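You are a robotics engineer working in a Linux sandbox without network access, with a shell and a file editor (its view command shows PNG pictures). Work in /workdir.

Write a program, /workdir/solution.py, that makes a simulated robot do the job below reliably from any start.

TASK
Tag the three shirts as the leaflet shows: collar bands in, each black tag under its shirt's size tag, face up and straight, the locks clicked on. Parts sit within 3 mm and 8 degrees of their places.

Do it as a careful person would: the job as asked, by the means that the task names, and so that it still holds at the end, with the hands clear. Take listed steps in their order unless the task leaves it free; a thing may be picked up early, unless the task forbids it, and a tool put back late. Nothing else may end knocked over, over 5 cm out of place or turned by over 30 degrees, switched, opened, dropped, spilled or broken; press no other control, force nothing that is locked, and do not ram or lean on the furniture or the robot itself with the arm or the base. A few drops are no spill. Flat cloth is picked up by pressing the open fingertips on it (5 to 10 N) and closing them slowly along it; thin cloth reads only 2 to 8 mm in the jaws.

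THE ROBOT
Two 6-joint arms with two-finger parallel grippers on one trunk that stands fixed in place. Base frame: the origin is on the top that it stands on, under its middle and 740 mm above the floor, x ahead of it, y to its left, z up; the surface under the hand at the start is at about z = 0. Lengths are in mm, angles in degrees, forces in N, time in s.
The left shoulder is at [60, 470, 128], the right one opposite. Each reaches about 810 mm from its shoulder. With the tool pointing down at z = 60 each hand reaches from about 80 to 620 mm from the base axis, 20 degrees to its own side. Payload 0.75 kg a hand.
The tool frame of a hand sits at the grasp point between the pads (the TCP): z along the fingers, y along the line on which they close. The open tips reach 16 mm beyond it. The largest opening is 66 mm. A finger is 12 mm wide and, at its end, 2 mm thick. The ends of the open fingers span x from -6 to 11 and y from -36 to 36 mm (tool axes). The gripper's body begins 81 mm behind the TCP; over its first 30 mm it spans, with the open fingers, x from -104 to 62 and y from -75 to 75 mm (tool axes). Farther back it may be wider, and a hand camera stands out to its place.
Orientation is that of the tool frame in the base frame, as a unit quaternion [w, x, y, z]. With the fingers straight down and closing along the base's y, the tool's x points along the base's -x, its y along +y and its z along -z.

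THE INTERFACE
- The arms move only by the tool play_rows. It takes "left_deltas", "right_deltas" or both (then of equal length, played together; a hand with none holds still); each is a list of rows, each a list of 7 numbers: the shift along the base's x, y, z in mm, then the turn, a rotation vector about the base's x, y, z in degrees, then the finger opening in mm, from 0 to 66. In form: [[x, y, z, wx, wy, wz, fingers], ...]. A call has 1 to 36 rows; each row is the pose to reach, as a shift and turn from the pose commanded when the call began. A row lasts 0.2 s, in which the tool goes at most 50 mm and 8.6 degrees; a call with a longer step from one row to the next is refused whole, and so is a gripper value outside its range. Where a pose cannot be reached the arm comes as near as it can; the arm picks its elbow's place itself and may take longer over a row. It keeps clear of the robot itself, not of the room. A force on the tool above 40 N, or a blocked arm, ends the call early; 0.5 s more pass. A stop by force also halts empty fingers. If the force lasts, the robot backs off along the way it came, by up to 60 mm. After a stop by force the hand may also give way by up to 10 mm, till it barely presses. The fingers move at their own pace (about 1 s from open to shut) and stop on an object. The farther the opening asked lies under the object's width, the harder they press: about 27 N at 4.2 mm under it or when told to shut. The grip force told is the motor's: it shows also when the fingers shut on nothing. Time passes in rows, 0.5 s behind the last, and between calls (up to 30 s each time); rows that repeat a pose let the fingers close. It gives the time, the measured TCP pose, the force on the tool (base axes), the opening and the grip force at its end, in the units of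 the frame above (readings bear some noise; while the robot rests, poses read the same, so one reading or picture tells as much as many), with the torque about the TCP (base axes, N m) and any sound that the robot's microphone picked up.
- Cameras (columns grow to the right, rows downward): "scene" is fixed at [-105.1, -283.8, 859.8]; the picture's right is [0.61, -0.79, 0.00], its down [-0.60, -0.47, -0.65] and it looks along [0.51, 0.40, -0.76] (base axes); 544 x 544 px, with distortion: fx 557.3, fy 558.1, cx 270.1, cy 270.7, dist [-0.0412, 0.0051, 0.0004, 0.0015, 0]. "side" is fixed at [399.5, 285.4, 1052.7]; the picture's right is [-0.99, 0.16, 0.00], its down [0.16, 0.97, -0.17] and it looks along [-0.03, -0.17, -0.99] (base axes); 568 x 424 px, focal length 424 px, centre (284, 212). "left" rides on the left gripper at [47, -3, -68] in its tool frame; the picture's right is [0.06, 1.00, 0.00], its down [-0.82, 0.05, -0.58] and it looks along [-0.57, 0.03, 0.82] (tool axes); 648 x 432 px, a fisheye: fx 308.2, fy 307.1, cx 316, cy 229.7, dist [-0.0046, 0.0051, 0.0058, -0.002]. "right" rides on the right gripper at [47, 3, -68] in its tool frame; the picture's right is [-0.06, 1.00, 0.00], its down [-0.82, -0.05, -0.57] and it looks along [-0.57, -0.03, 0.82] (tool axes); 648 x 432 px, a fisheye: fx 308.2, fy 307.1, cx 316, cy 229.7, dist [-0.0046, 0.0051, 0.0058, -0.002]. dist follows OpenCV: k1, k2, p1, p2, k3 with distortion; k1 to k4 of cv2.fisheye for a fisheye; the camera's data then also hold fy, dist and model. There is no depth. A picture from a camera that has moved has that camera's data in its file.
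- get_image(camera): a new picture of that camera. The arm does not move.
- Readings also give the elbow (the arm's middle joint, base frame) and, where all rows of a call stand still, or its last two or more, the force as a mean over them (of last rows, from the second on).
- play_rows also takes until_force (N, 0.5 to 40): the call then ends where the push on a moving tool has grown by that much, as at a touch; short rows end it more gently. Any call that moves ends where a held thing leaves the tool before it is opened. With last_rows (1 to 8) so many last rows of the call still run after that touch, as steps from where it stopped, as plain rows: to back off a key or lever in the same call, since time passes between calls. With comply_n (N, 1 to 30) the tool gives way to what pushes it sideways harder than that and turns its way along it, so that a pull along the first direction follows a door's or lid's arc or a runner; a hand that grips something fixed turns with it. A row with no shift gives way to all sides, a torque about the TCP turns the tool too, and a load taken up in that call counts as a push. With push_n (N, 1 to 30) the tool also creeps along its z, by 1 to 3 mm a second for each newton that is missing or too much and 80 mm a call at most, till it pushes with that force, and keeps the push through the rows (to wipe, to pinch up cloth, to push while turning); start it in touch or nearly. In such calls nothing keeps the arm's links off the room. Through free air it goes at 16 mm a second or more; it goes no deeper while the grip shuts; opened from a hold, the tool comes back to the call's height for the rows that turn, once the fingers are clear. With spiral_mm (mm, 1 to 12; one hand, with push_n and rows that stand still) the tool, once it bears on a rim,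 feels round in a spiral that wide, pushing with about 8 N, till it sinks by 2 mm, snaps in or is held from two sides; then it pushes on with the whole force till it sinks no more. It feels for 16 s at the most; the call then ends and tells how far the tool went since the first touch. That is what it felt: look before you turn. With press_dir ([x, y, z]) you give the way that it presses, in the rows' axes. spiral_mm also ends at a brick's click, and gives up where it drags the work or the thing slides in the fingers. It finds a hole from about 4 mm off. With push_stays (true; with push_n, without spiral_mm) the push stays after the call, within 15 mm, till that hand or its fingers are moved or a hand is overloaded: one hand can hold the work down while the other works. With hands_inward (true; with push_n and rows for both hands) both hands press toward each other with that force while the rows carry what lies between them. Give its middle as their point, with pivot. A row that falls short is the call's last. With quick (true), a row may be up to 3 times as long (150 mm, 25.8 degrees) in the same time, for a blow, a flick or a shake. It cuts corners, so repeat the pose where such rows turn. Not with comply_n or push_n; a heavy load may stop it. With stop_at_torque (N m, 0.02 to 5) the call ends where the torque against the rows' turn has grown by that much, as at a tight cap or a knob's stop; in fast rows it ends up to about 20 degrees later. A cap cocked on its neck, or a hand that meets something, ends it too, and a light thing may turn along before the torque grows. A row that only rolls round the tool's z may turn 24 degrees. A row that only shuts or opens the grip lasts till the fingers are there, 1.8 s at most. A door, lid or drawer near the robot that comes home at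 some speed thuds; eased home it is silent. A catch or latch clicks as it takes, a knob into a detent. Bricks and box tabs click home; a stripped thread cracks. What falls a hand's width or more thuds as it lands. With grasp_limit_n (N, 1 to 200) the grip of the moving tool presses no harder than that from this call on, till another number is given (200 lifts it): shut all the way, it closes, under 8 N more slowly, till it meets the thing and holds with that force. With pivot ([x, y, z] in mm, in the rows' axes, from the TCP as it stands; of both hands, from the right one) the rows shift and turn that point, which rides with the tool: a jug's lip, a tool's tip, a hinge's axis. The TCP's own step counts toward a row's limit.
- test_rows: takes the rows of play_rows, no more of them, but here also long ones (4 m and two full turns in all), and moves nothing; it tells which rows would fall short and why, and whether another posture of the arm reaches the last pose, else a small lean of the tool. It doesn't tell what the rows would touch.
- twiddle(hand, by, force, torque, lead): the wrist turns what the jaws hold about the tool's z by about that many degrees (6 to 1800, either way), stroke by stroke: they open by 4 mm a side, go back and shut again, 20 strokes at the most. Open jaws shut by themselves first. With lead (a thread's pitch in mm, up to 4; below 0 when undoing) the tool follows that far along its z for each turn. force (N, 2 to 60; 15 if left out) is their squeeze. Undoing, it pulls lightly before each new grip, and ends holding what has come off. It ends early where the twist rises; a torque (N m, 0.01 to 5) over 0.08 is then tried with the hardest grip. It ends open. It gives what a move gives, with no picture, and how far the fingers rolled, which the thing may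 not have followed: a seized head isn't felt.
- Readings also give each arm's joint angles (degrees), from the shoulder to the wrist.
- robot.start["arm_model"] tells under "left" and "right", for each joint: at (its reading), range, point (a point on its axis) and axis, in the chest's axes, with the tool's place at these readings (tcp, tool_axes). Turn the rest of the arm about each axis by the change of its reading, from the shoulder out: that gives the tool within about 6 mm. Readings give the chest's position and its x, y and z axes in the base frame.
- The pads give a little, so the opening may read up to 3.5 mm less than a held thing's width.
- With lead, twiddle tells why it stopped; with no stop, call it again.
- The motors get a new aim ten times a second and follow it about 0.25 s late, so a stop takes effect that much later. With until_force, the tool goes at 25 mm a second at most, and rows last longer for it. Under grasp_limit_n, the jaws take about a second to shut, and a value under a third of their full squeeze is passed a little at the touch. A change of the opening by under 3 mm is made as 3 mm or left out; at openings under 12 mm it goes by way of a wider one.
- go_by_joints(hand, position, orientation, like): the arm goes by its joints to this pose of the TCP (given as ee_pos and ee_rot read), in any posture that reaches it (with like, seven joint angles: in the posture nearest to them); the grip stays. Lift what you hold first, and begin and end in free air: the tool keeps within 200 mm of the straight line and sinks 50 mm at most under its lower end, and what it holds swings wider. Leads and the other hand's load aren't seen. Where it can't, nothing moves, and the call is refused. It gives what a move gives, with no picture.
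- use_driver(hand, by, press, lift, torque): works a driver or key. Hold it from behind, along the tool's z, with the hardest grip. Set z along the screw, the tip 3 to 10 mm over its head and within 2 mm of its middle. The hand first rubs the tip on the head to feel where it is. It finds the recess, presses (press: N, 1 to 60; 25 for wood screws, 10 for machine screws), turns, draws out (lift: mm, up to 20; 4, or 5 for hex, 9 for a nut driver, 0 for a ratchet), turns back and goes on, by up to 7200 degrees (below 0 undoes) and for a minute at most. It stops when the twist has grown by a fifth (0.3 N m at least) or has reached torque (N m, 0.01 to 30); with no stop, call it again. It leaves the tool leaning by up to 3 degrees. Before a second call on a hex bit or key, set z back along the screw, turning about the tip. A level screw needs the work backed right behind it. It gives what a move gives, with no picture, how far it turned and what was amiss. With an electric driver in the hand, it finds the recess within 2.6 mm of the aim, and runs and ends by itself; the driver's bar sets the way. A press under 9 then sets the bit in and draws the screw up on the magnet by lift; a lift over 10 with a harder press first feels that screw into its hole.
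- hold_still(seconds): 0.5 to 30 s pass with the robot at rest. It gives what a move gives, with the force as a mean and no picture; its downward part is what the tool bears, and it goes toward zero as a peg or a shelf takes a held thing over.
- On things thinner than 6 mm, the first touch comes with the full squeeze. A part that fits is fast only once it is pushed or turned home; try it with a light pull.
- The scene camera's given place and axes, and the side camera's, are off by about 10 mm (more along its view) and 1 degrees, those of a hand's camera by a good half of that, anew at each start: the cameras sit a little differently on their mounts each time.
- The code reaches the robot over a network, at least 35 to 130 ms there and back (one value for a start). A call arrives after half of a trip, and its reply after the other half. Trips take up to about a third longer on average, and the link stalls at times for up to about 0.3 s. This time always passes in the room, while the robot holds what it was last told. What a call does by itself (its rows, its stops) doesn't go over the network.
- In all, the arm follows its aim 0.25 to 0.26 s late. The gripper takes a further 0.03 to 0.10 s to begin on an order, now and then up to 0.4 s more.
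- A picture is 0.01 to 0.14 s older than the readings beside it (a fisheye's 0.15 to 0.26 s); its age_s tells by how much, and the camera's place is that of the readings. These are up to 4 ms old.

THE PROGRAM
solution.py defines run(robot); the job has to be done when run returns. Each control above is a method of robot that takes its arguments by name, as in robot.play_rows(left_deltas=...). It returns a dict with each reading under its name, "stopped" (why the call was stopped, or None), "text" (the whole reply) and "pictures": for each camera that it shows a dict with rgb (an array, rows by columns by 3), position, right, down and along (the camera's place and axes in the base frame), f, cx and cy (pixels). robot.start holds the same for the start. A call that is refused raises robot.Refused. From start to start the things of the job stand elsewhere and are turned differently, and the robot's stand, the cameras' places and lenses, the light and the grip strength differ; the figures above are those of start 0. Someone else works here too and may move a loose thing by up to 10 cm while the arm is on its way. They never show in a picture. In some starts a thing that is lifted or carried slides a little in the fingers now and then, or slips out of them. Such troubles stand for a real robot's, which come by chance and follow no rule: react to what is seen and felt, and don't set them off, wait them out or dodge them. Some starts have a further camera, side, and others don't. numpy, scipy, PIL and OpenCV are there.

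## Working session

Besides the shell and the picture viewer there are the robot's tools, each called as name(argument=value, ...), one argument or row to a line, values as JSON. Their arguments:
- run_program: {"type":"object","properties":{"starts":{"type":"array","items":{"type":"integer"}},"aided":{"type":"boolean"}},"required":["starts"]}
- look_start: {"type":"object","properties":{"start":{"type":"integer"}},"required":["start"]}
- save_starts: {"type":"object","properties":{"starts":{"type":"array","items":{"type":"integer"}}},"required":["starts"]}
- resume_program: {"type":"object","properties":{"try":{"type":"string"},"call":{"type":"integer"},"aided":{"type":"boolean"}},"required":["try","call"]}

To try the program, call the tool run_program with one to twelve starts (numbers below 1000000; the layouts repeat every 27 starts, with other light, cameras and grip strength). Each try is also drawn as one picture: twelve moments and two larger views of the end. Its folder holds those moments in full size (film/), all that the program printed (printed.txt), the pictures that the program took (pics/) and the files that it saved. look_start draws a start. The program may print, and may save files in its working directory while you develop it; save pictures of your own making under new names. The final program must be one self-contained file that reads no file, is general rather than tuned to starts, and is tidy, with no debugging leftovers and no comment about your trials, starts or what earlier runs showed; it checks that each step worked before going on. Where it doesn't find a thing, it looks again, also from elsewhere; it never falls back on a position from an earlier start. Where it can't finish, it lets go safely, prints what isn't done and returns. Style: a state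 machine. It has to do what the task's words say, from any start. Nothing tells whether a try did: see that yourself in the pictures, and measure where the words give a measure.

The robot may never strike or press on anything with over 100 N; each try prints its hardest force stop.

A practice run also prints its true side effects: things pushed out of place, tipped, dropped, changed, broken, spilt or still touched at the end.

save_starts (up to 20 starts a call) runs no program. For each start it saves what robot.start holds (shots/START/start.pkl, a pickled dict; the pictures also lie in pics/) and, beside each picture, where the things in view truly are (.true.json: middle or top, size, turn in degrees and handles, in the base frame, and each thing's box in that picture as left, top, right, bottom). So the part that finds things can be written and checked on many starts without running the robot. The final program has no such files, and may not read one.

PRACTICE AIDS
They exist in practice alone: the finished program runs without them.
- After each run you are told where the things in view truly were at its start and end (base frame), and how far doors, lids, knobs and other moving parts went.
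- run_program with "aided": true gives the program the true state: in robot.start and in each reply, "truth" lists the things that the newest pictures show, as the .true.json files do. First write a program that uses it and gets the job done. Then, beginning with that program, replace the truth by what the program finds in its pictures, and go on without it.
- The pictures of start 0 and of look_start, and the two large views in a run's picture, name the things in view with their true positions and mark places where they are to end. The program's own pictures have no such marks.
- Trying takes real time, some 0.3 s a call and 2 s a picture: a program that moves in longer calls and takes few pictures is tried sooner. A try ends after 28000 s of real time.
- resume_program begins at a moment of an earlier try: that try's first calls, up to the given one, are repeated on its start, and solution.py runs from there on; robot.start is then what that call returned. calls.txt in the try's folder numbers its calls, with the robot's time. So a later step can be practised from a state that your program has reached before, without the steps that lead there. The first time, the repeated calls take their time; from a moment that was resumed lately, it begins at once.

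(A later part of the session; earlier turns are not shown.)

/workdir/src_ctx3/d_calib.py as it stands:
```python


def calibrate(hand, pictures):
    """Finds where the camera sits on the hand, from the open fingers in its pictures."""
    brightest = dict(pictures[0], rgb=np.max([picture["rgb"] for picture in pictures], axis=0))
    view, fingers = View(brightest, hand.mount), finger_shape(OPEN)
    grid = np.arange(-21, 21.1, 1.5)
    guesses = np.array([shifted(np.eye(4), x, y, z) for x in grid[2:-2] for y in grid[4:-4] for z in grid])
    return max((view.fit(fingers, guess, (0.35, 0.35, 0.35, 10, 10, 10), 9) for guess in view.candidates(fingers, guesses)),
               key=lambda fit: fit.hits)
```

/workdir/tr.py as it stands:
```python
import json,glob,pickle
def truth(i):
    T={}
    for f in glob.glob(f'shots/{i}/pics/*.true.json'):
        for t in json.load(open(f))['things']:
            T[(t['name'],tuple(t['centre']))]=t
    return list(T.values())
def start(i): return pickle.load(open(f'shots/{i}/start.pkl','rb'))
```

```bash
cd /workdir && cat src/c_view.py src/d_calib.py src/e_parts.py
```

```text
# ---------------------------------------------------------------- pictures
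HUES = {6: (0.62, 0.20, 0.18), 4: (0.48, 0.39, 0.13), 8: (0.23, 0.48, 0.29), "kraft": (0.42, 0.34, 0.24),
        "blue": (0.23, 0.33, 0.44), "grey": (0.33, 0.34, 0.33)}  # the sizes' colours and others, as shares of red, green, blue


def camera_pose(picture):
    axes = np.array([picture["right"], picture["down"], picture["along"]], float).T
    return rigid(picture["position"], nearest_rotation(axes))


def sample(image, pixels):
    pixels = pixels.astype(np.float32)
    return cv2.remap(image, pixels[..., 0], pixels[..., 1], cv2.INTER_LINEAR, borderMode=cv2.BORDER_CONSTANT)


class View:
    """A hand camera's picture with its lens, its pose and a mask of what the fingers leave free."""

    def __init__(self, picture, pose, hand=None, gap=OPEN):
        self.image = np.asarray(picture["rgb"], np.float32)
        self.pose, self.hand, self.joints = pose, hand, picture.get("joints")
        self.focal = np.array([picture["f"], picture.get("fy", picture["f"])], float)
        self.centre = np.array([picture["cx"], picture["cy"]], float)
        self.lens = np.array(picture["dist"], float)
        rows, columns = np.indices(self.image.shape[:2])
        self.free = (np.hypot(columns - self.centre[0], rows - self.centre[1]) < 322).astype(np.float32)
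        if hand is not None:
            for side in (1, -1):
                self.hide(carry(hand, finger_hull(gap, side)))

    def project(self, points):
        local = carry(inverse(self.pose), points)
        radius = np.hypot(local[..., 0], local[..., 1]) + 1e-9
        angle = np.minimum(np.arctan2(radius, local[..., 2]), 1.5)
        bent = angle * np.polyval([*self.lens[3::-1], 1], angle ** 2)
        return local[..., :2] * (bent / radius)[..., None] * self.focal + self.centre

    def hide_part(self, kind, pose, rim=5):
        for hull in kind.hulls:
            self.hide(carry(pose, hull), rim)

    def hide(self, points, rim=5):
        """Masks the convex hull of these points."""
        hull = cv2.convexHull(np.round(self.project(points)).astype(np.int32))
        cv2.fillConvexPoly(self.free, hull, 0)
        cv2.polylines(self.free, [hull], True, 0, rim)

    def normals(self, points, tangents):
        """Pixels of outline points, and the directions across the outline, to its right."""
        pixels = self.project(points)
        along = unit(self.project(points + 0.2 * tangents) - pixels)
        return pixels, np.stack([-along[..., 1], along[..., 0]], -1)

    def edges(self, pixels, normals, steps, reach, plain):
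        """Seeks an edge within reach of each pixel: a given colour step or, for none, any (if plain, the inner colour's end).

        Returns the offsets along the normals, the edges' contrast, and which pixels were in sight.
        """
        offsets = np.arange(-reach - 4, reach + 4.01, 0.5)
        across = pixels[:, None] + offsets[None, :, None] * normals[:, None]
        along = np.stack([-normals[:, 1], normals[:, 0]], 1)[:, None]
        profile = sum(sample(self.image, across + k * along) for k in (-1.2, 0, 1.2)) / 3
        free = sample(self.free, across) > 0.99
        free, offsets = free[:, 5:-11] & free[:, 11:-5], offsets[8:-8]
        in_sight = free[:, len(offsets) // 2]
        change = profile[:, 10:-6] - profile[:, 6:-10]
        contrast = np.einsum("nsc,nc->ns", change, unit(steps))
        merit = contrast.copy()
        border = ~steps.any(axis=1) & in_sight
        if border.any():
            inner = np.median(profile[border, :4].reshape(-1, 3), axis=0)
            strange = np.linalg.norm(profile[border] - inner, axis=2) / (0.25 * np.linalg.norm(inner) + 8)
            contrast[border] = np.linalg.norm(change[border], axis=2)
            merit[border] = np.sqrt(contrast[border]) / (1 + plain * ((strange[:, 1:-15] + strange[:, 3:-13]) / 2) ** 4)
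        contrast, merit = contrast * free, merit * free * (1 - 0.3 * (offsets / reach) ** 2)
        each, best = np.arange(len(pixels)), np.clip(merit.argmax(1), 1, len(offsets) - 2)
        for _ in range(2):
            climb = (contrast[each, best + 1] > contrast[each, best]).astype(int)
            best = np.clip(best + climb - (contrast[each, best - 1] > contrast[each, best]), 1, len(offsets) - 2)
        low, peak, high = (contrast[each, best + k] for k in (-1, 0, 1))
        found = in_sight & free[each, best - 1] & free[each, best + 1] & (peak >= low) & (peak >= high)
        between = np.clip(0.5 * (low - high) / np.minimum(low - 2 * peak + high, -1e-6), -1, 1)
        return offsets[best] + 0.5 * between, peak * found, in_sight

    def fit(self, shape, guess, spread, reach=10):
        """The pose near guess at which the shape's outline lies on the picture's edges.

        spread: how far guess may be off, about and along its own axes (degrees, mm).
        """
        stiffness = 1 / np.r_[np.radians(spread[:3]), spread[3:]] ** 2
        pose = guess
        for reach in [r for r in (20, 16, 12, 9, 6, 4, 3) if r <= reach] + [2.5, 2.5]:
            points, tangents, steps = shape.outline(inverse(pose) @ self.pose, reach)
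            pixels, normals = self.normals(carry(pose, points), tangents @ pose[:3, :3].T)
            offsets, contrast, in_sight = self.edges(pixels, normals, steps, reach, shape.plain)
            seen = pixels + offsets[:, None] * normals
            for round_ in range(4):
                pixels = self.project(carry(pose, points))
                errors = ((seen - pixels) * normals).sum(1)
                slopes = np.stack([((self.project(carry(pose, points + 0.01 * axis)) - pixels) * normals).sum(1) * 100
                                   for axis in np.eye(3)], 1)
                slopes = np.hstack([np.cross(points, slopes), slopes])
                weights = (contrast > 4) * np.minimum(contrast / 15, 1) / (1 + (errors / max(0.6, reach / (2 + round_))) ** 2) ** 2
                drift = inverse(guess) @ pose
                normal = slopes.T @ (slopes * weights[:, None]) + np.diag(stiffness)
                change = np.linalg.solve(normal, slopes.T @ (weights * errors)
                                         - stiffness * np.r_[turn_vector(drift[:3, :3]), drift[:3, 3]])
                pose = pose @ rigid(change[3:], turn(change[:3]))
        return Fit(pose, (contrast > 4) & (np.abs(errors) < 1), in_sight, np.linalg.inv(normal))

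    def candidates(self, shape, guesses, count=4):
        """The few of many guessed poses at which the shape's outline meets the most edges."""
        points, tangents, steps = shape.outline(inverse(guesses[len(guesses) // 2]) @ self.pose, 12)
        soft = cv2.GaussianBlur(self.image, (0, 0), 1.5)
        scores = []
        for batch in np.array_split(guesses, math.ceil(len(guesses) / 1000)):
            turned = batch[:, :3, :3].transpose(0, 2, 1)
            pixels, normals = self.normals(points @ turned + batch[:, None, :3, 3], tangents @ turned)
            outer, inner = sample(soft, pixels + 3 * normals), sample(soft, pixels - 3 * normals)
            change = (outer - inner) / (np.linalg.norm(outer + inner, axis=2, keepdims=True) + 40)
            merit = np.where(steps.any(axis=1), (change * unit(steps)).sum(2), np.linalg.norm(change, axis=2))
            free = sample(self.free, pixels + 4 * normals) * sample(self.free, pixels - 4 * normals)
            scores.append((np.clip(merit, -0.1, 0.1) * free).sum(1))
        chosen = []
        for pose in guesses[np.argsort(-np.concatenate(scores))[:400]]:
            if len(chosen) < count and all(np.abs(carry(pose, points) - carry(other, points)).max() > 6 for other in chosen):
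                chosen.append(pose)
        return chosen

    def best(self, shape, guesses, spread):
        """The best fit that starts from one of the guessed poses."""
        fits = [self.fit(shape, pose, spread, 9) for pose in self.candidates(shape, guesses)]
        return max(fits, key=lambda fit: fit.hits * fit.share)

    def search(self, shape, guess, spread, span, yaws=(0,)):
        """Fits a shape that lies within span mm of guess, turned by about one of the yaws."""
        grid = 2.5 * np.arange(-(span // 2.5), span // 2.5 + 1)
        return self.best(shape, guess @ variations(grid, grid, yaws=yaws), spread)

    def sweep(self, shape, height, yaws, count, scale=1.5):
        """The poses on a level plane, anywhere in sight, at which the shape's outline meets the most edges."""
        xs, ys = (self.pose[k, 3] + np.arange(low, high, scale) for k, low, high in ((0, -150, 400), (1, -330, 330)))
        pixels = self.project(np.stack([*np.meshgrid(xs, ys, indexing="ij"), np.full((len(xs), len(ys)), height)], -1))
        top = cv2.GaussianBlur(sample(self.image, pixels), (0, 0), 0.8)
        free = cv2.erode(sample(self.free, pixels), np.ones((5, 5), np.uint8))
        gain = (free / (np.linalg.norm(top, axis=2) + 20) / 4)[..., None]
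        along_x, along_y = cv2.Sobel(top, -1, 0, 1) * gain, cv2.Sobel(top, -1, 1, 0) * gain
        margin, merits = 100, {}

        def merit(step, sector):
            if (step, sector) not in merits:
                change = along_x * math.cos(sector * math.pi / 8) + along_y * math.sin(sector * math.pi / 8)
                value = change @ unit(np.float32(step)) if any(step) else np.linalg.norm(change, axis=2)
                merits[step, sector] = np.pad(cv2.dilate(np.clip(value / 0.15, -1, 1), np.ones((3, 3), np.uint8)), margin)
            return merits[step, sector]

        points, tangents, steps = shape.outline(place(z=100), 20)
        scores = np.zeros((len(yaws), len(xs), len(ys)), np.float32)
        for score, yaw in zip(scores, yaws):
            cells = np.round(carry(place(yaw=yaw), points)[:, :2] / scale).astype(int) + margin
            sectors = np.round((np.degrees(np.arctan2(-tangents[:, 0], tangents[:, 1])) + yaw) / 22.5).astype(int) % 16
            for (i, j), step, sector in zip(cells, steps, sectors):
                score += merit(tuple(step), sector)[i:i + len(xs), j:j + len(ys)]
        best, chosen, room = scores.max(0), [], round(12 / scale)
        for _ in range(count):
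            i, j = np.unravel_index(best.argmax(), best.shape)
            chosen.append(place(xs[i], ys[j], height, yaws[scores[:, i, j].argmax()]))
            best[max(i - room, 0):i + room, max(j - room, 0):j + room] = -np.inf
        return chosen

    def hue(self, points):
        """Names the colour at these points; None where most of them are out of sight."""
        pixels = self.project(points)[None]
        free = sample(self.free, pixels)[0] > 0.99
        if free.mean() < 0.25:
            return None
        colour = np.median(sample(self.image, pixels)[0][free], axis=0) + 1
        name = min(HUES, key=lambda name: np.linalg.norm(colour / colour.sum() - HUES[name]))
        return name if name != "grey" else "black" if colour.sum() < 290 else "white"

    def shows(self, shape, pose):
        """Whether the shape's colours are there, as far as they are in sight."""
        return all(self.hue(carry(pose, points)) in (hue, None) for points, hue in shape.marks)


class Fit:
    """A fitted pose, how many outline points met an edge, their share of those in sight, and its doubt."""

    def __init__(self, pose, hit, in_sight, covariance):
        self.pose, self.hit, self.in_sight, self.covariance = pose, hit, in_sight, covariance
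        doubt = np.sqrt(np.diag(covariance))
        self.hits, self.share = int(hit.sum()), hit.sum() / max(in_sight.sum(), 1)
        self.tilt_doubt, self.doubt = math.degrees(max(doubt[:2])), max(doubt[3:])

    def has(self, hits, share):
        return self.hits >= hits and self.share >= share


# ---------------------------------------------------------------- what the things look like

BORDER, LIGHTER, DARKER = np.zeros(3), np.ones(3), -np.ones(3)


def line(start, end, count, step, trim=1.2):
    """Outline points along a line; step is the colour on its right less that on its left, seen from above."""
    start, end = np.array(start, float), np.array(end, float)
    along = unit(end - start)
    return np.linspace(start + trim * along, end - trim * along, count), np.tile(along, (count, 1)), np.tile(step, (count, 1))


def oval(centre, x_radius, y_radius, count, step, first=0.0, last=360.0):
    angles = np.radians(first + (last - first) * (np.arange(count) + 0.5) / count)
    cos, sin, flat = np.cos(angles), np.sin(angles), np.zeros(count)
    return (centre + np.stack([x_radius * cos, y_radius * sin, flat], 1),
            unit(np.stack([-x_radius * sin, y_radius * cos, flat], 1)) * np.sign(last - first), np.tile(step, (count, 1)))


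def join(parts):
    return tuple(np.vstack(column).astype(float) for column in zip(*parts))


def box(x0, x1, y0, y1, z, x_count, y_count, step, trim=1.5):
    corners = [(x0, y0, z), (x1, y0, z), (x1, y1, z), (x0, y1, z), (x0, y0, z)]
    return join(line(a, b, count, step, trim) for a, b, count in zip(corners, corners[1:], (x_count, y_count) * 2))


class Shape:
    """A thing's outline (bold edges, and fine ones that count only in a narrow search) and its patches of colour."""
    plain = True

    def __init__(self, bold, fine=(), marks=()):
        self.bold, self.whole, self.marks = join(bold), join([*bold, *fine]), marks

    def outline(self, camera, reach):
        return self.whole if reach <= 3 else self.bold


def finger_hull(gap, side):
    """Points around one finger, in the hand's frame."""
    corners = [(-5, 0, 0), (5, 0, 0), (-5, 2.3, 0), (5, 2.3, 0), (13, 2.3, 22), (22.3, 4.6, 46), (34, 7.5, 76),
               (-9.6, 13.5, 26), (-14, 25, 50), (-20, 45, 70), (20, 60, 70), (-20, 25, 70)]
    return np.array([(x, side * (gap / 2 + y), z) for x, y, z in corners])


def finger_shape(gap):
    parts = []
    for side in (1, -1):
        outer = [(-9.66, 13.45, 26), (-4.54, 2.0, 0)]
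        inner = [(-5, 0, 0), (5, 0, 0), (22.35, 4.64, 46)]
        for start, end, count in ((*outer, 16), (*inner[:2], 8), (*inner[1:], 24)):
            ends = [(x, side * (gap / 2 + y), z) for x, y, z in (start, end)]
            parts.append(line(*ends[::side], count, LIGHTER, 1.5))
    return Shape(parts)


CLOTH = {6: (110, 125, 155), 4: (110, 175, 215), 8: (160, 190, 170)}
TRIM = {6: (20, 20, 50), 4: (50, 110, 160), 8: (15, 50, 35)}
SIZE_COLOUR = {6: (205, 55, 50), 4: (230, 185, 35), 8: (55, 150, 75)}
KRAFT, STICKER = np.array([190.0, 155.0, 105.0]), (-44.96, 57.45, 0.2)
SHIRT_TOP, PIN_HEIGHT, SHIRT_PITCH, COLLAR_AHEAD = 22.5, 16.5, 212.0, 45.7
TAG_WIDTH, TAG_HEAD, TAG_LENGTH = 55.0, 8.0, {"black": 90.0, 8: 82.0, 6: 78.0, 4: 74.0}


def shirt_shape(size):
    """Origin at the foot of the pin, x toward the collar."""
    cloth = np.array(CLOTH[size], float)
    trim, across, flaps = cloth - TRIM[size], np.linspace(16, 55, 20), []
    for side, knots in ((1, (-5.5, 5.35, 21.17, 44.4)), (-1, (-6.02, 3.48, 16.12, 34.33))):
        curve = np.polyfit((16, 29, 42, 55), knots, 3)
        points = np.stack([np.polyval(curve, across), side * across, -0.25 - 0.7 * ((across - 16) / 40) ** 2], 1)
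        flaps.append((points, -side * unit(np.gradient(points, axis=0)), np.tile(trim, (20, 1))))
    stripes = [line(start, end, 8, trim, 0) for start, end in (
        ((50.75, 88, -1.5), (51.97, 66, -0.45)), ((63.12, 66, -0.45), (61.31, 88, -1.5)),
        ((53.94, -66, -1.75), (53.28, -88, -2.15)), ((64.22, -88, -2.15), (65.31, -66, -1.75)))]
    return Shape([oval(STICKER, 15.77, 15.77, 32, cloth - SIZE_COLOUR[size]),
                  box(-73.22, -47.97, -93.0, -28.23, -0.9, 6, 14, cloth - (15, 15, 25)),
                  line((-125, -12.66, 0), (-12, -12.66, 0), 24, trim), line((-12, 12.66, 0), (-125, 12.66, 0), 24, trim),
                  box(55.76, 65.19, -6.15, 6.15, 0.5, 3, 4, DARKER), *flaps, *stripes])


def tag_shape(kind):
    """Origin at the hole, in the printed face, x from the foot to the head."""
    half, head, foot, corner = TAG_WIDTH / 2, TAG_HEAD, TAG_HEAD - TAG_LENGTH[kind], 5.5
    stripe = 0 if kind == "black" else 14
    parts = [line((foot + corner + stripe, -half, 0), (head - corner, -half, 0), 20, BORDER),
             line((head, corner - half, 0), (head, half - corner, 0), 12, BORDER),
             line((head - corner, half, 0), (foot + corner + stripe, half, 0), 20, BORDER),
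             line((foot, half - corner, 0), (foot, corner - half, 0), 12, BORDER)]
    for x, y, first in ((head - corner, corner - half, -90), (head - corner, half - corner, 0),
                        (foot + corner, half - corner, 90), (foot + corner, corner - half, 180)):
        parts.append(oval((x, y, 0), corner, corner, 2, BORDER, first, first + 90))
    if stripe:
        parts.append(box(foot + 5, foot + 19, -half, half, 0, 0, 12, KRAFT - SIZE_COLOUR[kind], 3))
    marks = [(line((x, -22, 0), (x, 22, 0), 12, BORDER)[0], hue) for x, hue in ((foot + 12, kind), (-4, "kraft" if stripe else kind))]
    return Shape(parts, [oval((0, 0, 0), 2.15, 2.15, 10, BORDER, 360, 0)], marks)


SHIRTS = {size: shirt_shape(size) for size in CLOTH}
TAGS = {kind: tag_shape(kind) for kind in TAG_LENGTH}


BAND_HEIGHT, BAND_RADII, BAND_WALL = 20.0, np.array([25.3, 32.5]), 0.8
LOCK_HEIGHT, LOCK_RADIUS = 14.0, 6.5


class BandShape:
    """A band's bright rim, which looks thicker from afar, and its foot; origin in the middle of the rim."""
    marks, plain = (), True

    def __init__(self, in_collar):
        self.in_collar = in_collar

    def outline(self, camera, reach):
        half = math.hypot(BAND_WALL, np.linalg.norm(camera[:3, 3]) / 140) / 2
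        parts = [oval((0, 0, 0), *(BAND_RADII + half), 48, DARKER), oval((0, 0, 0), *(BAND_RADII - half), 48, DARKER, 360, 0)]
        if reach <= 6:
            x, y = camera[:2, 3] / BAND_RADII
            facing, foot = math.degrees(math.atan2(y, x)), (0, 0, -BAND_HEIGHT)
            parts.append(oval(foot, *(BAND_RADII - BAND_WALL / 2), 20, BORDER, facing + 235, facing + 125))
            if not self.in_collar and math.hypot(x, y) > 1.2:
                wide = math.degrees(math.acos(1 / math.hypot(x, y))) - 12
                parts.append(oval(foot, *(BAND_RADII + BAND_WALL / 2), 20, BORDER, facing - wide, facing + wide))
        return join(parts)


class LockShape:
    """A white cylinder's silhouette; origin in the middle of its top, which is its brightest part unless shaded."""
    marks = [(oval((0, 0, 0), radius, radius, 10, BORDER)[0], "white") for radius in (1.0, 4.3)]

    def __init__(self, shaded):
        self.plain = not shaded

    def outline(self, camera, reach):
        top, foot, radius = np.zeros(3), np.array([0, 0, -LOCK_HEIGHT]), LOCK_RADIUS
        if reach > 12:
            return oval(top, radius, radius, 24, DARKER)
        x, y = camera[:2, 3]
        facing = math.degrees(math.atan2(y, x))
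        half = math.degrees(math.acos(min(0.95, radius / (math.hypot(x, y) + 1e-6))))
        left, right = (radius * np.array([math.cos(a), math.sin(a), 0]) for a in np.radians([facing - half, facing + half]))
        parts = [oval(top, radius, radius, 20, BORDER, facing + half, facing + 360 - half),
                 line(left, left + foot, 4, BORDER, 2), line(right + foot, right, 4, BORDER, 2),
                 oval(foot, radius, radius, 12, BORDER, facing - half, facing + half)]
        return join(parts + [oval(top, radius, radius, 10, DARKER, facing - half, facing + half)] * self.plain)


BAND, SEATED_BAND, LOCK, HELD_LOCK = BandShape(False), BandShape(True), LockShape(False), LockShape(True)


# ---------------------------------------------------------------- calibration

OFFSET_SPREAD = np.radians([1.2, 0.5, 0.5, 2.3, 1.4, 2.8])
MOVE_SPREAD = np.r_[np.radians([0.25, 0.25, 0.25]), 1.0, 1.0, 1.0]


def find_fingers(hand, pictures):
    """Fits the open fingers in the hand's pictures, which tells how the camera sits on the hand."""
    brightest = dict(pictures[0], rgb=np.max([picture["rgb"] for picture in pictures], axis=0))
    grid = np.arange(-21, 21.1, 1.5)
    guesses = variations(grid[2:-2], grid[4:-4], grid)
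    return View(brightest, hand.mount).best(finger_shape(OPEN), guesses, (0.35, 0.35, 0.35, 10, 10, 10))


class OffsetFilter:
    """A Kalman filter for the errors of both arms' joint readings, fed by looks at the shirts, which lie level."""

    def __init__(self, hands):
        self.hands = list(hands)
        self.values = np.zeros(12 + 3 * len(SHIRTS))  # the offsets of each arm, then x, y and yaw of each shirt
        self.covariance = np.diag(np.r_[OFFSET_SPREAD, OFFSET_SPREAD, np.zeros(3 * len(SHIRTS))] ** 2)

    def learn(self, hand, view, size, fit):
        """Takes in a shirt's fit; returns the shirt's pose as seen, by the corrected readings."""
        arm, shirt = 6 * self.hands.index(hand) + np.arange(6), 12 + 3 * list(SHIRTS).index(size) + np.arange(3)
        seen = inverse(view.hand) @ fit.pose

        def miss(values):
            x, y, yaw = values[shirt]
            pose = inverse(place(x, y, SHIRT_TOP, yaw)) @ forward(hand.side, view.joints + values[arm]) @ TIP_IN_TOOL @ seen
            return np.r_[turn_vector(pose[:3, :3]), pose[:3, 3]]

        def linearised():
            error = miss(self.values)
            slopes = np.stack([(miss(self.values + 1e-4 * axis) - error) / 1e-4 for axis in np.eye(len(self.values))], 1)
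            return error, slopes, np.linalg.inv(slopes @ self.covariance @ slopes.T + fit.covariance + np.diag(MOVE_SPREAD ** 2))

        error, slopes, weight = linearised()
        if error @ weight @ error > 30:  # the shirt is new, or has been moved
            pose = hand.pose_at(view.joints) @ seen
            self.values[shirt] = *pose[:2, 3], yaw_of(pose)
            self.covariance[shirt, :] = self.covariance[:, shirt] = 0
            self.covariance[shirt, shirt] = 100 ** 2
            error, slopes, weight = linearised()
        note("filter", round(error @ weight @ error, 1))
        if error @ weight @ error < 30:
            gain = self.covariance @ slopes.T @ weight
            self.values -= gain @ error
            self.covariance -= gain @ slopes @ self.covariance
            for k, each in enumerate(self.hands):
                each.offsets = self.values[6 * k:6 * k + 6].copy()
        return hand.pose_at(view.joints) @ seen


# ---------------------------------------------------------------- how the parts are held and where they go

class Band:
    """Pinched by its wall, so that it stays round."""
    name, shape, held_shape, seated_shape = "collar band", BAND, BAND, SEATED_BAND
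    rest, turns = BAND_HEIGHT, (0, 180)
    yaws, plainly, held_plainly = range(-90, 90, 15), (50, 0.7), (30, 0.6)
    opening, squeeze, gaps, headroom = 16.0, 5.0, (1.0, 5.0), 12.0
    loose, slide, seated = (3, 3, 8, 8, 8, 8), (4, 4, 6, 3, 3, 3), (3, 3, 8, 8, 8, 8)
    slides = variations((-6, -3, 0, 3, 6), zs=(-6, -3, 0, 3), leans=range(-30, 31, 6), yaws=range(-30, 31, 6))
    hulls = [np.vstack([oval((0, 0, z), *BAND_RADII, 2, BORDER, angle - 10, angle + 30)[0] for z in (0, -BAND_HEIGHT)])
             for angle in range(0, 360, 20)]
    seat = place(COLLAR_AHEAD, 0, 19.5)
    stopovers = [place(x, y, 19.0) for x in (-60, -95) for y in (55, -55)]

    def grips(self, overhanging):
        for skew, yaw, lean, side in itertools.product((0, 20), (0, 20, -20, 40, -40), (10, 20, 0, -10, -20, -30), (1, -1)):
            normal = side * about_z(math.radians(yaw - side * skew))[:2, 1]
            if not skew or (abs(yaw) < 30 and lean < -15):
                yield place(*(BAND_RADII * unit(BAND_RADII * normal)), -6, yaw, lean)

    def sits(self, error):
        return np.linalg.norm(error[:2, 3]) < 2.5 and error[2, 3] < 2.5 and tilt_of(error) < 4 and abs(wrap(yaw_of(error), 180)) < 6


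class Tag:
    """Held by its long edges, gently."""
    rest, turns = 14.5, (0,)
    yaws, plainly, held_plainly = range(-12, 13, 4), (50, 0.7), (30, 0.6)
    opening, squeeze, gaps, headroom = OPEN, 4.0, (52.0, 56.5), 8.0
    loose, slide, seated = (3, 3, 3, 8, 8, 8), (3, 4, 3, 3, 3, 3), (3, 3, 3, 8, 8, 8)
    slides = variations(range(-15, 16, 3), zs=(-4, -2, 0, 2, 4), leans=range(-32, 33, 4), yaws=(-4, 0, 4))

    def __init__(self, size):
        self.name = "black tag" if size == "black" else f"size {size} tag"
        self.shape = self.held_shape = self.seated_shape = TAGS[size]
        self.foot = TAG_HEAD - TAG_LENGTH[size]
        self.middle = (self.foot + TAG_HEAD) / 2
        self.hulls = [[(x, y * TAG_WIDTH / 2, 0) for x in (TAG_HEAD, self.foot) for y in (1, -1)]]
        self.seat = place(z=2.8 if size == "black" else 3.8)
        self.stopovers = [place(-136 - self.middle, 0, 2.8)]

    def grips(self, overhanging):
        if overhanging:
            return [place(self.foot + 13, 0, -4, 0, lean) for lean in (10, 16, 4)]
        return [place(self.middle - back, 0, -4, 0, lean) for back, lean in ((0, 16), (0, 22), (0, 27), (12, 27), (22, 27))]

    def sits(self, error):
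        return np.linalg.norm(error[:2, 3]) < 3 and error[2, 3] < 3 and tilt_of(error) < 5 and abs(yaw_of(error)) < 4


class Lock:
    """Gripped hard, to be pressed home."""
    name, shape, held_shape, seated_shape = "lock", LOCK, HELD_LOCK, LOCK
    rest, turns = 19.0, (0, 20, -20, 40, -40)
    yaws, plainly, held_plainly = (0,), (34, 0.7), (8, 0.45)
    opening, squeeze, gaps, headroom = 34.0, 200.0, (9.0, 14.0), 10.0
    loose, slide, seated = (0.5, 0.5, 0.1, 8, 8, 2), (1, 2, 0.1, 3, 1, 2), (0.1, 0.1, 0.1, 0.4, 0.4, 3)
    slides = variations(range(-6, 7, 2), zs=range(-6, 7, 2), leans=(-10, 0, 10))
    hulls = [np.vstack([oval((0, 0, z), LOCK_RADIUS, LOCK_RADIUS, 12, BORDER)[0] for z in (0, -LOCK_HEIGHT)])]
    seat = place(z=19.5)
    stopovers = [place(x, y, 13.0) for x in (-60, -100) for y in (-58, 58)]

    def grips(self, overhanging):
        return [place(0, 0, -9, 0, lean) for lean in (16, 22, 28)]

    def sits(self, error):
        return np.linalg.norm(error[:2, 3]) < 1.5 and error[2, 3] < 5


BANDS, BLACK_TAGS, LOCKS = Band(), Tag("black"), Lock()
SIZE_TAGS = {size: Tag(size) for size in SHIRTS}
STEPS = [dict.fromkeys(SHIRTS, BANDS), dict.fromkeys(SHIRTS, BLACK_TAGS), SIZE_TAGS, dict.fromkeys(SHIRTS, LOCKS)]


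class Shirt:
    """A shirt, where it was last seen, and the kinds of part that are in place on it."""

    def __init__(self, size):
        self.size, self.shape, self.pose, self.wears = size, SHIRTS[size], None, []

    def bears(self, pose):
        x, y = (inverse(self.pose) @ pose)[:2, 3]
        return -151 < x < 74 and abs(y) < 95


class Part:
    """A loose part, where it was last seen, and the shirt on which it was set down, if any."""

    def __init__(self, kind, pose, shirt=None):
        self.kind, self.pose, self.shirt, self.clicked = kind, pose, shirt, False


class Leg:
    """One carry by one hand: from where a part lies to its seat on a shirt, or to a stopover there."""

    def __init__(self, hand, grip, turned, shirt, spot, final):
        self.hand, self.grip, self.turned, self.shirt, self.spot, self.final = hand, grip, turned, shirt, spot, final
```

```bash
cd /workdir && cat pr.sh devlog.py mk.sh sheet.py off.py; ls runs | tail -20
```

```text
#!/bin/bash
# pr.sh run-glob [grep pattern]
for d in /workdir/runs/$1; do echo "== $d"; grep -E "${2:-.}" $d/notes.txt | sed -E 's/  +/ /g; s/\[ /[/g; s/ \]/]/g; s/ hits / h/; s/ share / s/; s/ doubt / d/' | cut -c1-${W:-150}; done


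# ================================================================ development only
import pickle, traceback, time as _time
np.set_printoptions(precision=2, suppress=True, linewidth=170)
DEV = dict(calls=[], views=[], fits=[], notes=[])
def show(p): return np.r_[p[:3,3],yaw_of(p),np.degrees(p[0,2]),np.degrees(p[1,2])]
def _strip(r):
    r = dict(r)
    if r.get('pictures'):
        r['pictures'] = {k: {a: b for a, b in v.items() if a != 'rgb'} for k, v in r['pictures'].items()}
    return r
class Spy:
    def __init__(s, robot): s._r = robot; s.start = robot.start; s.Refused = robot.Refused; DEV['start'] = _strip(robot.start)
    def __getattr__(s, name):
        f = getattr(s._r, name)
        def g(**kw):
            if len(DEV['calls']) > 1500: raise SystemError('too many calls')
            r = f(**kw); DEV['calls'].append((name, kw, _strip(r)))
            if name == 'get_image':
                for p in r['pictures'].values(): p['call'] = len(DEV['calls'])
                DEV['truth'] = r.get('truth')
            return r
        return g
_vi = View.__init__
def _vinit(s, picture, pose, hand=None, gap=OPEN):
    _vi(s, picture, pose, hand, gap); s.id = len(DEV['views'])
    DEV['views'].append(dict(pic={a: b for a, b in picture.items() if a != 'rgb'}, pose=pose, hand=hand, gap=gap, hidden=[]))
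View.__init__ = _vinit
_vh = View.hide
def _vhide(s, points, rim=5):
    _vh(s, points, rim)
    if hasattr(s, 'id'): DEV['views'][s.id]['hidden'].append((np.array(points), rim))
View.hide = _vhide
def _name(shape):
    for k, v in globals().items():
        if v is shape and k.isupper(): return k
        if isinstance(v, dict) and k.isupper() and k != 'DEV':
            for a, b in v.items():
                if b is shape: return f'{k}[{a!r}]'
_depth = [0]
def _wrapfit(fn):
    def g(s, shape, guess, *a, **k):
        _depth[0] += 1
        try: f = fn(s, shape, guess, *a, **k)
        finally: _depth[0] -= 1
        if not _depth[0] and f is not None and hasattr(s, 'id'):
            DEV['fits'].append(dict(view=s.id, shape=_name(shape), guess=guess if guess.ndim == 2 else guess[len(guess) // 2], args=a, kw=k, fn=fn.__name__, pose=f.pose, hit=f.hit, in_sight=f.in_sight, hits=f.hits, share=f.share, doubt=f.doubt, tilt_doubt=f.tilt_doubt))
        return f
    return g
View.fit = _wrapfit(View.fit); View.search = _wrapfit(View.search); View.best = _wrapfit(View.best)
def things(robot, name):
    return sorted([t for t in robot.start['truth'] if name in t['name']], key=lambda t: -t['centre'][1])
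def now(name): return [(t['name'], t['centre'], t['yaw'], t['tilt']) for t in DEV.get('truth') or [] if name in t['name']]
_run = run
def run(robot):
    try: _run(Spy(robot))
    except Exception: print(traceback.format_exc()[-1000:])
    finally:
        pickle.dump(DEV, open('log.pkl', 'wb')); open('notes.txt', 'w').write('\n'.join(DEV['notes']) + '\n')
def note(what, *a):
    def f(x):
        if isinstance(x, Fit): return f'hits {x.hits} share {x.share:.2f} doubt {x.doubt:.2f}/{x.tilt_doubt:.2f}'
        if isinstance(x, Leg): return f'{x.hand.side} grip {show(x.grip).round(0)} turn {yaw_of(x.turned):.0f} -> {x.shirt.size} {show(x.spot)[:4].round(0)} final {x.final}'
        if isinstance(x, np.ndarray) and x.shape == (4, 4): return str(show(x).round(1))
        return str(x)
    a = list(a)
    if len(a) == 3 and isinstance(a[1], Fit): a[2] = inverse(a[2]) @ a[1].pose
    if what == 'check':
        names = dict(collar='band', black='black', size='size', lock='lock'); p = DEV['fits'][-1]['pose']
        a += [[t[1:] for t in now(names[a[0].split()[0]]) if math.dist(t[1][:2], p[:2, 3]) < 60]]
    DEV['notes'].append(' '.join([f'c{len(DEV["calls"])} v{len(DEV["views"])-1}', what, *map(f, a)]))
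_print = print
def print(*a):
    note('PRINT', *a); _print(*a)
#!/bin/bash
# mk.sh [script]  -> development build
cd /workdir; cat src/*.py $1 devlog.py > solution.py; python3 -m py_compile solution.py
from off import *
R=Run(sys.argv[1]); ids=[int(a) for a in sys.argv[2:]]
R.sheet(ids,'v/a.png',2 if len(ids)<=4 else 3,1,1.0 if len(ids)<=4 else 0.75)
import glob,pickle,sys,time
import numpy as np, cv2
from mont import montage
import tr
for f in sorted(glob.glob('/workdir/src/*.py')): exec(compile(open(f).read(),f,'exec'))
np.set_printoptions(precision=2,suppress=True,linewidth=170)
def old_log(path):
    L=pickle.load(open(path,'rb'))
    return L[0]['r'],[e for e in L if e['kind']=='pic']
def old_tool(e): return rigid(e['p'],nearest_rotation(e['R']))
def bgr(view): return cv2.cvtColor(np.clip(view.image,0,255).astype(np.uint8),cv2.COLOR_RGB2BGR)
def overlay(view,items,scale=2,crop=None,gamma=1.0):
    im=bgr(view)
    if gamma!=1: im=(255*(im/255.)**gamma).astype(np.uint8)
    im=cv2.resize(im,None,fx=scale,fy=scale,interpolation=cv2.INTER_CUBIC)
    for shape,fit in items:
        pose=getattr(fit,'pose',fit)
        pts=shape.outline(inverse(pose)@view.pose,2.5)[0] if hasattr(shape,'outline') else np.asarray(shape,float)
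        px=view.project(carry(pose,pts))
        for k,p in enumerate(px):
            c=(0,0,255)
            if hasattr(fit,'hit') and len(fit.hit)==len(px): c=(0,255,0) if fit.hit[k] else ((0,0,255) if fit.in_sight[k] else (255,128,0))
            q=(p+0.5)*scale-0.5
            cv2.circle(im,(int(q[0]*16),int(q[1]*16)),16,c,-1,cv2.LINE_AA,4)
    if crop is not None:
        c=(view.project(np.asarray(crop[0],float))+0.5)*scale
        im=cv2.getRectSubPix(im,crop[1],(float(c[0]),float(c[1])))
    return cv2.rotate(im,cv2.ROTATE_180)
def show(p): return np.r_[p[:3,3],yaw_of(p),np.degrees(p[0,2]),np.degrees(p[1,2])]
import os,json
class Run:
    def __init__(s,name):
        if not os.path.isdir(name): name=sorted(glob.glob(f'/workdir/runs/{name}'))[-1]
        s.dir=name; s.D=pickle.load(open(name+'/log.pkl','rb')); s.pics={}
        fs=sorted([f for f in glob.glob(name+'/pics/*.png') if not os.path.basename(f).startswith('000_')],key=lambda f:int(os.path.basename(f).split('_')[0]))
        calls=[i+1 for i,c in enumerate(s.D['calls']) if c[0]=='get_image']
        s.pics=dict(zip(calls[::-1],fs[::-1])) if len(fs)>=len(calls) else dict(zip(calls,fs))
        s.fits=s.D['fits']
    def view(s,i,hidden=True):
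        v=s.D['views'][i]; pic=dict(v['pic'])
        pic['rgb']=cv2.cvtColor(cv2.imread(s.pics[pic['call']]),cv2.COLOR_BGR2RGB)
        V=View(pic,v['pose'],v['hand'],v['gap']); V.call=pic['call']; V.gap=v['gap']
        if hidden:
            for pts,rim in v['hidden']: V.hide(pts,rim)
        return V
    def draw(s,i,scale=1,crop=None,gamma=1.0):
        class F: pass
        items=[]
        for f in s.fits:
            if f['view']==i and f['shape']:
                o=F(); o.__dict__.update(f); items.append((eval(f['shape']),o))
        return overlay(s.view(i),items,scale,crop,gamma)
    def sheet(s,ids,out='v/a.png',cols=2,scale=1,shrink=1.0):
        ids=[i for i in ids if s.D['views'][i]['pic'].get('call') in s.pics]
        montage([s.draw(i,scale) for i in ids],cols,out,shrink,[f"v{i} c{s.D['views'][i]['pic']['call']}" for i in ids])
def joint_log(R,side):
    S=R.D['start']; tool=rigid(S[side+'_ee_pos'],from_quaternion(S[side+'_ee_rot'])); aim=tool.copy(); out=[]
    for i,(n,kw,r) in enumerate(R.D['calls']):
        if n=='play_rows' and side+'_deltas' in kw:
            rows=np.array(kw[side+'_deltas']); 
            aims=[rigid(aim[:3,3]+d[:3],turn(np.radians(d[3:6]))@aim[:3,:3]) for d in rows]
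            tool=rigid(r[side+'_ee_pos'],from_quaternion(r[side+'_ee_rot']))
            aim=tool.copy() if r['stopped'] else aims[-1]
            out.append(dict(call=i+1,cmd=np.degrees([joints_for(side,a) for a in aims]),q=np.degrees(joints_for(side,tool)),tool=tool,r=r,kw=kw))
        elif n=='go_by_joints' and kw['hand']==side: aim=rigid(kw['position'],from_quaternion(kw['orientation']))
        elif n=='get_image' and kw['camera']==side:
            out.append(dict(call=i+1,cam=camera_pose(r['pictures'][side]),tool=tool,r=r))
    return out
022_start2
022_start3
022_start4
022_start5
023_start5
024_start4
024_start5
024_start6
024_start7
024_start8
024_start9
025_start9
026_start9
027_start9
028_start10
028_start11
028_start12
028_start7
028_start8
028_start9
```

```bash
cd /workdir && W=150 ./pr.sh '028_start7' ' (cap|press|PRINT)|check lock' | head -90
```

```text
== /workdir/runs/028_start7
c322 v147 cap [1. -0.1 4.7 -0.1 -0.2 -0.1] [3.9 -1.9 -0.3]
c328 v149 check lock h48 s0.96 d0.48/0.10 [0.2 -0.5 1.4 -0. -0. -0.] [([323.0, 290.0, 37.0], 78.0, 0)]
c332 v149 press 0.0 [0.1 0.5 0.6 0.2 0. -0.1] [-1.8 0.3 8.6] 
c333 v149 press 2.5 [0.6 0.3 0.3 0.2 -0.2 0.] [-1.7 -0.1 15.7] 
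c334 v149 press 5.0 [1. 0.1 0.2 -0.2 -0.4 0.2] [-4.9 2. 18.2] 
c335 v149 press 7.5 [1.8 -0.6 -0.7 -0.2 -0.8 0.4] [-3.2 2.6 20.2] 
c336 v149 press 10.0 [2.5 -1.3 -1. -0.3 -1.1 0.5] [-3.1 1.8 23.] 
c337 v149 press 12.5 [2.9 -1.6 -1.3 0.1 -1.3 0.5] [-4.2 0.8 34.3] 
c340 v149 PRINT Setback: the lock did not click
c343 v152 check lock h48 s0.96 d0.48/0.10 [0.2 -0.4 0.3 -0. -0. -0.] [([323.0, 290.0, 35.0], 78.0, 0)]
c347 v152 press 0.0 [0.2 -0. 0. -0.2 -0.2 0.2] [0.8 -2.5 6.9] 
c348 v152 press 2.5 [0.9 0. -0.9 -0.2 -0.4 0.1] [-2.2 2.4 9.3] snap
c353 v154 check lock h48 s0.96 d0.48/0.10 [0.2 -0.1 0.2 -0. 0. -0.] [([323.0, 291.0, 35.0], 78.0, 0)]
c369 v159 cap [1.1 -0.5 5.2 -0.2 -0.2 -0.] [-3.4 -9.6 -5.6]
c375 v161 check lock h48 s0.96 d0.48/0.10 [0.2 -0.4 1.6 -0. -0. 0.] [([304.0, 78.0, 37.0], 134.0, 0)]
c383 v161 press 0.0 [0.4 0.3 0.9 0.1 0.1 -0.1] [-5.2 -11.9 2.] 
c384 v161 press 2.5 [0.9 0.4 0.5 -0.2 -0.2 -0.1] [6.6 19.3 7.2] 
c385 v161 press 5.0 [0.8 0.7 0.3 -0.1 -0.5 -0.1] [0.1 4.4 11.] 
c386 v161 press 7.5 [1.3 1.3 -0. 0.1 -0.6 -0.2] [3.2 10.7 14.3] 
c387 v161 press 10.0 [1.5 1.7 -0.5 0. -0.9 -0.5] [3.3 11.6 15.4] 
c388 v161 press 12.5 [2. 2. -0.8 0. -1.1 -0.5] [3. 10.6 17.] 
c389 v161 press 15.0 [2.6 2. -1.1 0.2 -1.4 -0.7] [2.8 10.5 18.9] 
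c390 v161 press 17.5 [3.2 2.4 -1.3 0. -1.7 -0.8] [2.6 10.4 19.2] 
c391 v161 press 20.0 [3.5 2.6 -1.4 -0.1 -1.6 -0.9] [1.6 8.3 20.5] 
c392 v161 press 22.5 [4.2 3.1 -1.7 -0.1 -1.9 -1.1] [2.5 9.9 21.6] 
c393 v161 press 25.0 [4.5 3.4 -1.9 -0.2 -2. -1.2] [1.3 8. 21.6] 
c394 v161 press 27.5 [4.5 3.5 -1.9 -0.2 -2.2 -1.2] [1.8 8.1 24.4] 
c395 v161 press 30.0 [5.2 3.8 -2.5 -0.2 -2.5 -1.4] [2.2 8.7 25.7] 
c396 v161 press 32.5 [5.6 4.1 -2.7 -0.2 -2.6 -1.5] [-1.5 0.4 22.4] 
c397 v161 press 35.0 [6.5 4.8 -3. -0.2 -2.9 -1.6] [1.4 8. 27.9] 
c398 v161 press 37.5 [8. 7. -8.6 -0.3 -3.6 -2.1] [3.4 12.6 18.9] 
c399 v161 press 40.0 [8.1 7. -8.7 -0.4 -3.8 -2.3] [-2.3 -3.6 15.4] 
c402 v161 PRINT Setback: the lock did not click
c405 v164 check lock h48 s0.96 d0.48/0.10 [0.1 -0.5 1.3 -0. -0. 0.] [([304.0, 78.0, 37.0], 106.0, 0)]
c409 v164 press 0.0 [0.8 0.3 1.2 -0.1 -0. -0.1] [5.2 13.6 2.5] 
c410 v164 press 2.5 [0.8 0.9 0.5 -0.1 -0.2 -0.1] [5.9 17. 5.5] 
c411 v164 press 5.0 [1.2 1.2 0.2 -0.1 -0.4 -0.2] [3.4 7.1 12.9] 
c412 v164 press 7.5 [1.8 1.8 -0.5 0.1 -0.7 -0.5] [2.9 12. 15.7] 
c413 v164 press 10.0 [2.2 2. -0.8 0.1 -1. -0.5] [4. 11.5 16.5] 
c414 v164 press 12.5 [2.2 2. -0.8 -0.1 -1. -0.6] [-0.4 2.1 15.2] 
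c415 v164 press 15.0 [2.2 2. -0.8 -0.1 -1. -0.6] [-4.6 -8.4 14.1] 
c416 v164 press 17.5 [3.2 2. -1.1 -0.1 -1.3 -0.7] [2.6 9.1 19.1] 
c417 v164 press 20.0 [3.7 2.2 -1.3 -0.2 -1.6 -0.7] [2.6 9. 20.1] 
c418 v164 press 22.5 [4.3 3. -1.7 -0.1 -1.9 -1.] [3.9 9.7 22.5] 
c419 v164 press 25.0 [4.7 3.2 -1.9 -0.1 -2. -1.] [1.7 6.6 22.4] 
c420 v164 press 27.5 [5. 3.3 -2.1 -0.1 -2.3 -1.1] [2.5 8.4 25.4] 
c421 v164 press 30.0 [5.5 3.6 -2.2 -0.1 -2.3 -1.2] [1.6 6.8 23.9] 
c422 v164 press 32.5 [6.3 4.1 -2.7 -0.2 -2.6 -1.4] [-0.7 1.4 24.1] 
c423 v164 press 35.0 [6.8 4.4 -3.2 -0.2 -2.9 -1.5] [0.9 3.4 26.] 
c424 v164 press 37.5 [8.8 5.7 -9.1 -0.3 -3.5 -1.9] [4.7 12.4 19.5] 
c425 v164 press 40.0 [8.9 5.7 -9.1 -0.4 -3.8 -2.] [0.7 2.4 18.6] 
c428 v164 PRINT Setback: the lock did not click
c431 v167 check lock h49 s0.98 d0.49/0.10 [0.2 -0.4 1.4 -0. -0. 0.] [([304.0, 78.0, 37.0], 95.0, 0)]
c435 v167 press 0.0 [1. 0.4 0.5 -0.1 -0.3 -0.2] [8.7 20.4 5.9] 
c436 v167 press 2.5 [1.2 0.4 0.5 -0.1 -0.4 -0.2] [3.3 5.9 8.9] 
c437 v167 press 5.0 [1.3 0.5 0.3 -0.1 -0.5 -0.2] [3. 8.7 12.5] 
c438 v167 press 7.5 [1.8 1.5 -0.3 0.1 -0.7 -0.3] [5.4 12.6 15.2] 
c439 v167 press 10.0 [2.2 1.8 -0.5 0. -0.9 -0.5] [3.7 12.1 15.1] 
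c440 v167 press 12.5 [2.8 1.9 -0.9 0. -1.1 -0.6] [2.9 12. 18.3] 
c441 v167 press 15.0 [3.1 2.1 -1.1 0.1 -1.3 -0.7] [4. 10.7 18.5] 
c442 v167 press 17.5 [3.9 2.7 -1.3 -0.1 -1.6 -0.8] [4.3 10.5 19.4] 
c443 v167 press 20.0 [4.3 3. -1.5 -0.2 -1.7 -0.9] [0.3 8.2 19.9] 
c444 v167 press 22.5 [4.2 3. -1.6 -0.1 -2.1 -1.2] [2.2 10.3 22.3] 
c445 v167 press 25.0 [4.4 3.1 -1.8 -0.3 -2.1 -1.2] [0.5 4.3 19.8] 
c446 v167 press 27.5 [5.3 3.7 -2.3 -0.2 -2.4 -1.5] [2. 8.8 23.] 
c447 v167 press 30.0 [5.8 4.3 -2.8 -0.2 -2.7 -1.5] [2. 6.3 25.1] 
c448 v167 press 32.5 [6.2 4.6 -3. -0.2 -3. -1.7] [-5.9 -11.6 20.3] 
c449 v167 press 35.0 [6.2 4.6 -3.1 -0.3 -3. -1.7] [0.9 7.3 25.3] 
c450 v167 press 37.5 [6.7 5.8 -6.9 -0.3 -3.4 -1.9] [2.4 7.9 21.] snap
c455 v169 check lock h45 s0.90 d0.49/0.10 [0.1 -0.2 0.3 -0. 0. 0.] [([305.0, 79.0, 35.0], 89.0, 0)]
c471 v174 cap [1. -0.1 5.1 0.1 -0.2 -0.3] [0.5 -1.9 -1.8]
c477 v176 check lock h49 s0.98 d0.50/0.10 [0.2 0.1 1.9 -0. -0. 0.] [([286.0, -133.0, 37.0], 86.0, 0)]
c481 v176 press 0.0 [0. -0.1 0.8 -0.2 0.1 -0.1] [1. 1.9 6.] 
c482 v176 press 2.5 [-0. 0.4 0.7 -0. -0. -0.2] [-1.4 -3.2 9.] 
c483 v176 press 5.0 [-0.5 0.8 -0.5 0.3 -0. -0.5] [0.4 1.5 13.2] snap
c488 v178 check lock h47 s0.94 d0.50/0.10 [0.1 -0.2 0.4 -0. 0. 0.] [([286.0, -133.0, 35.0], 85.0, 0)]
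```

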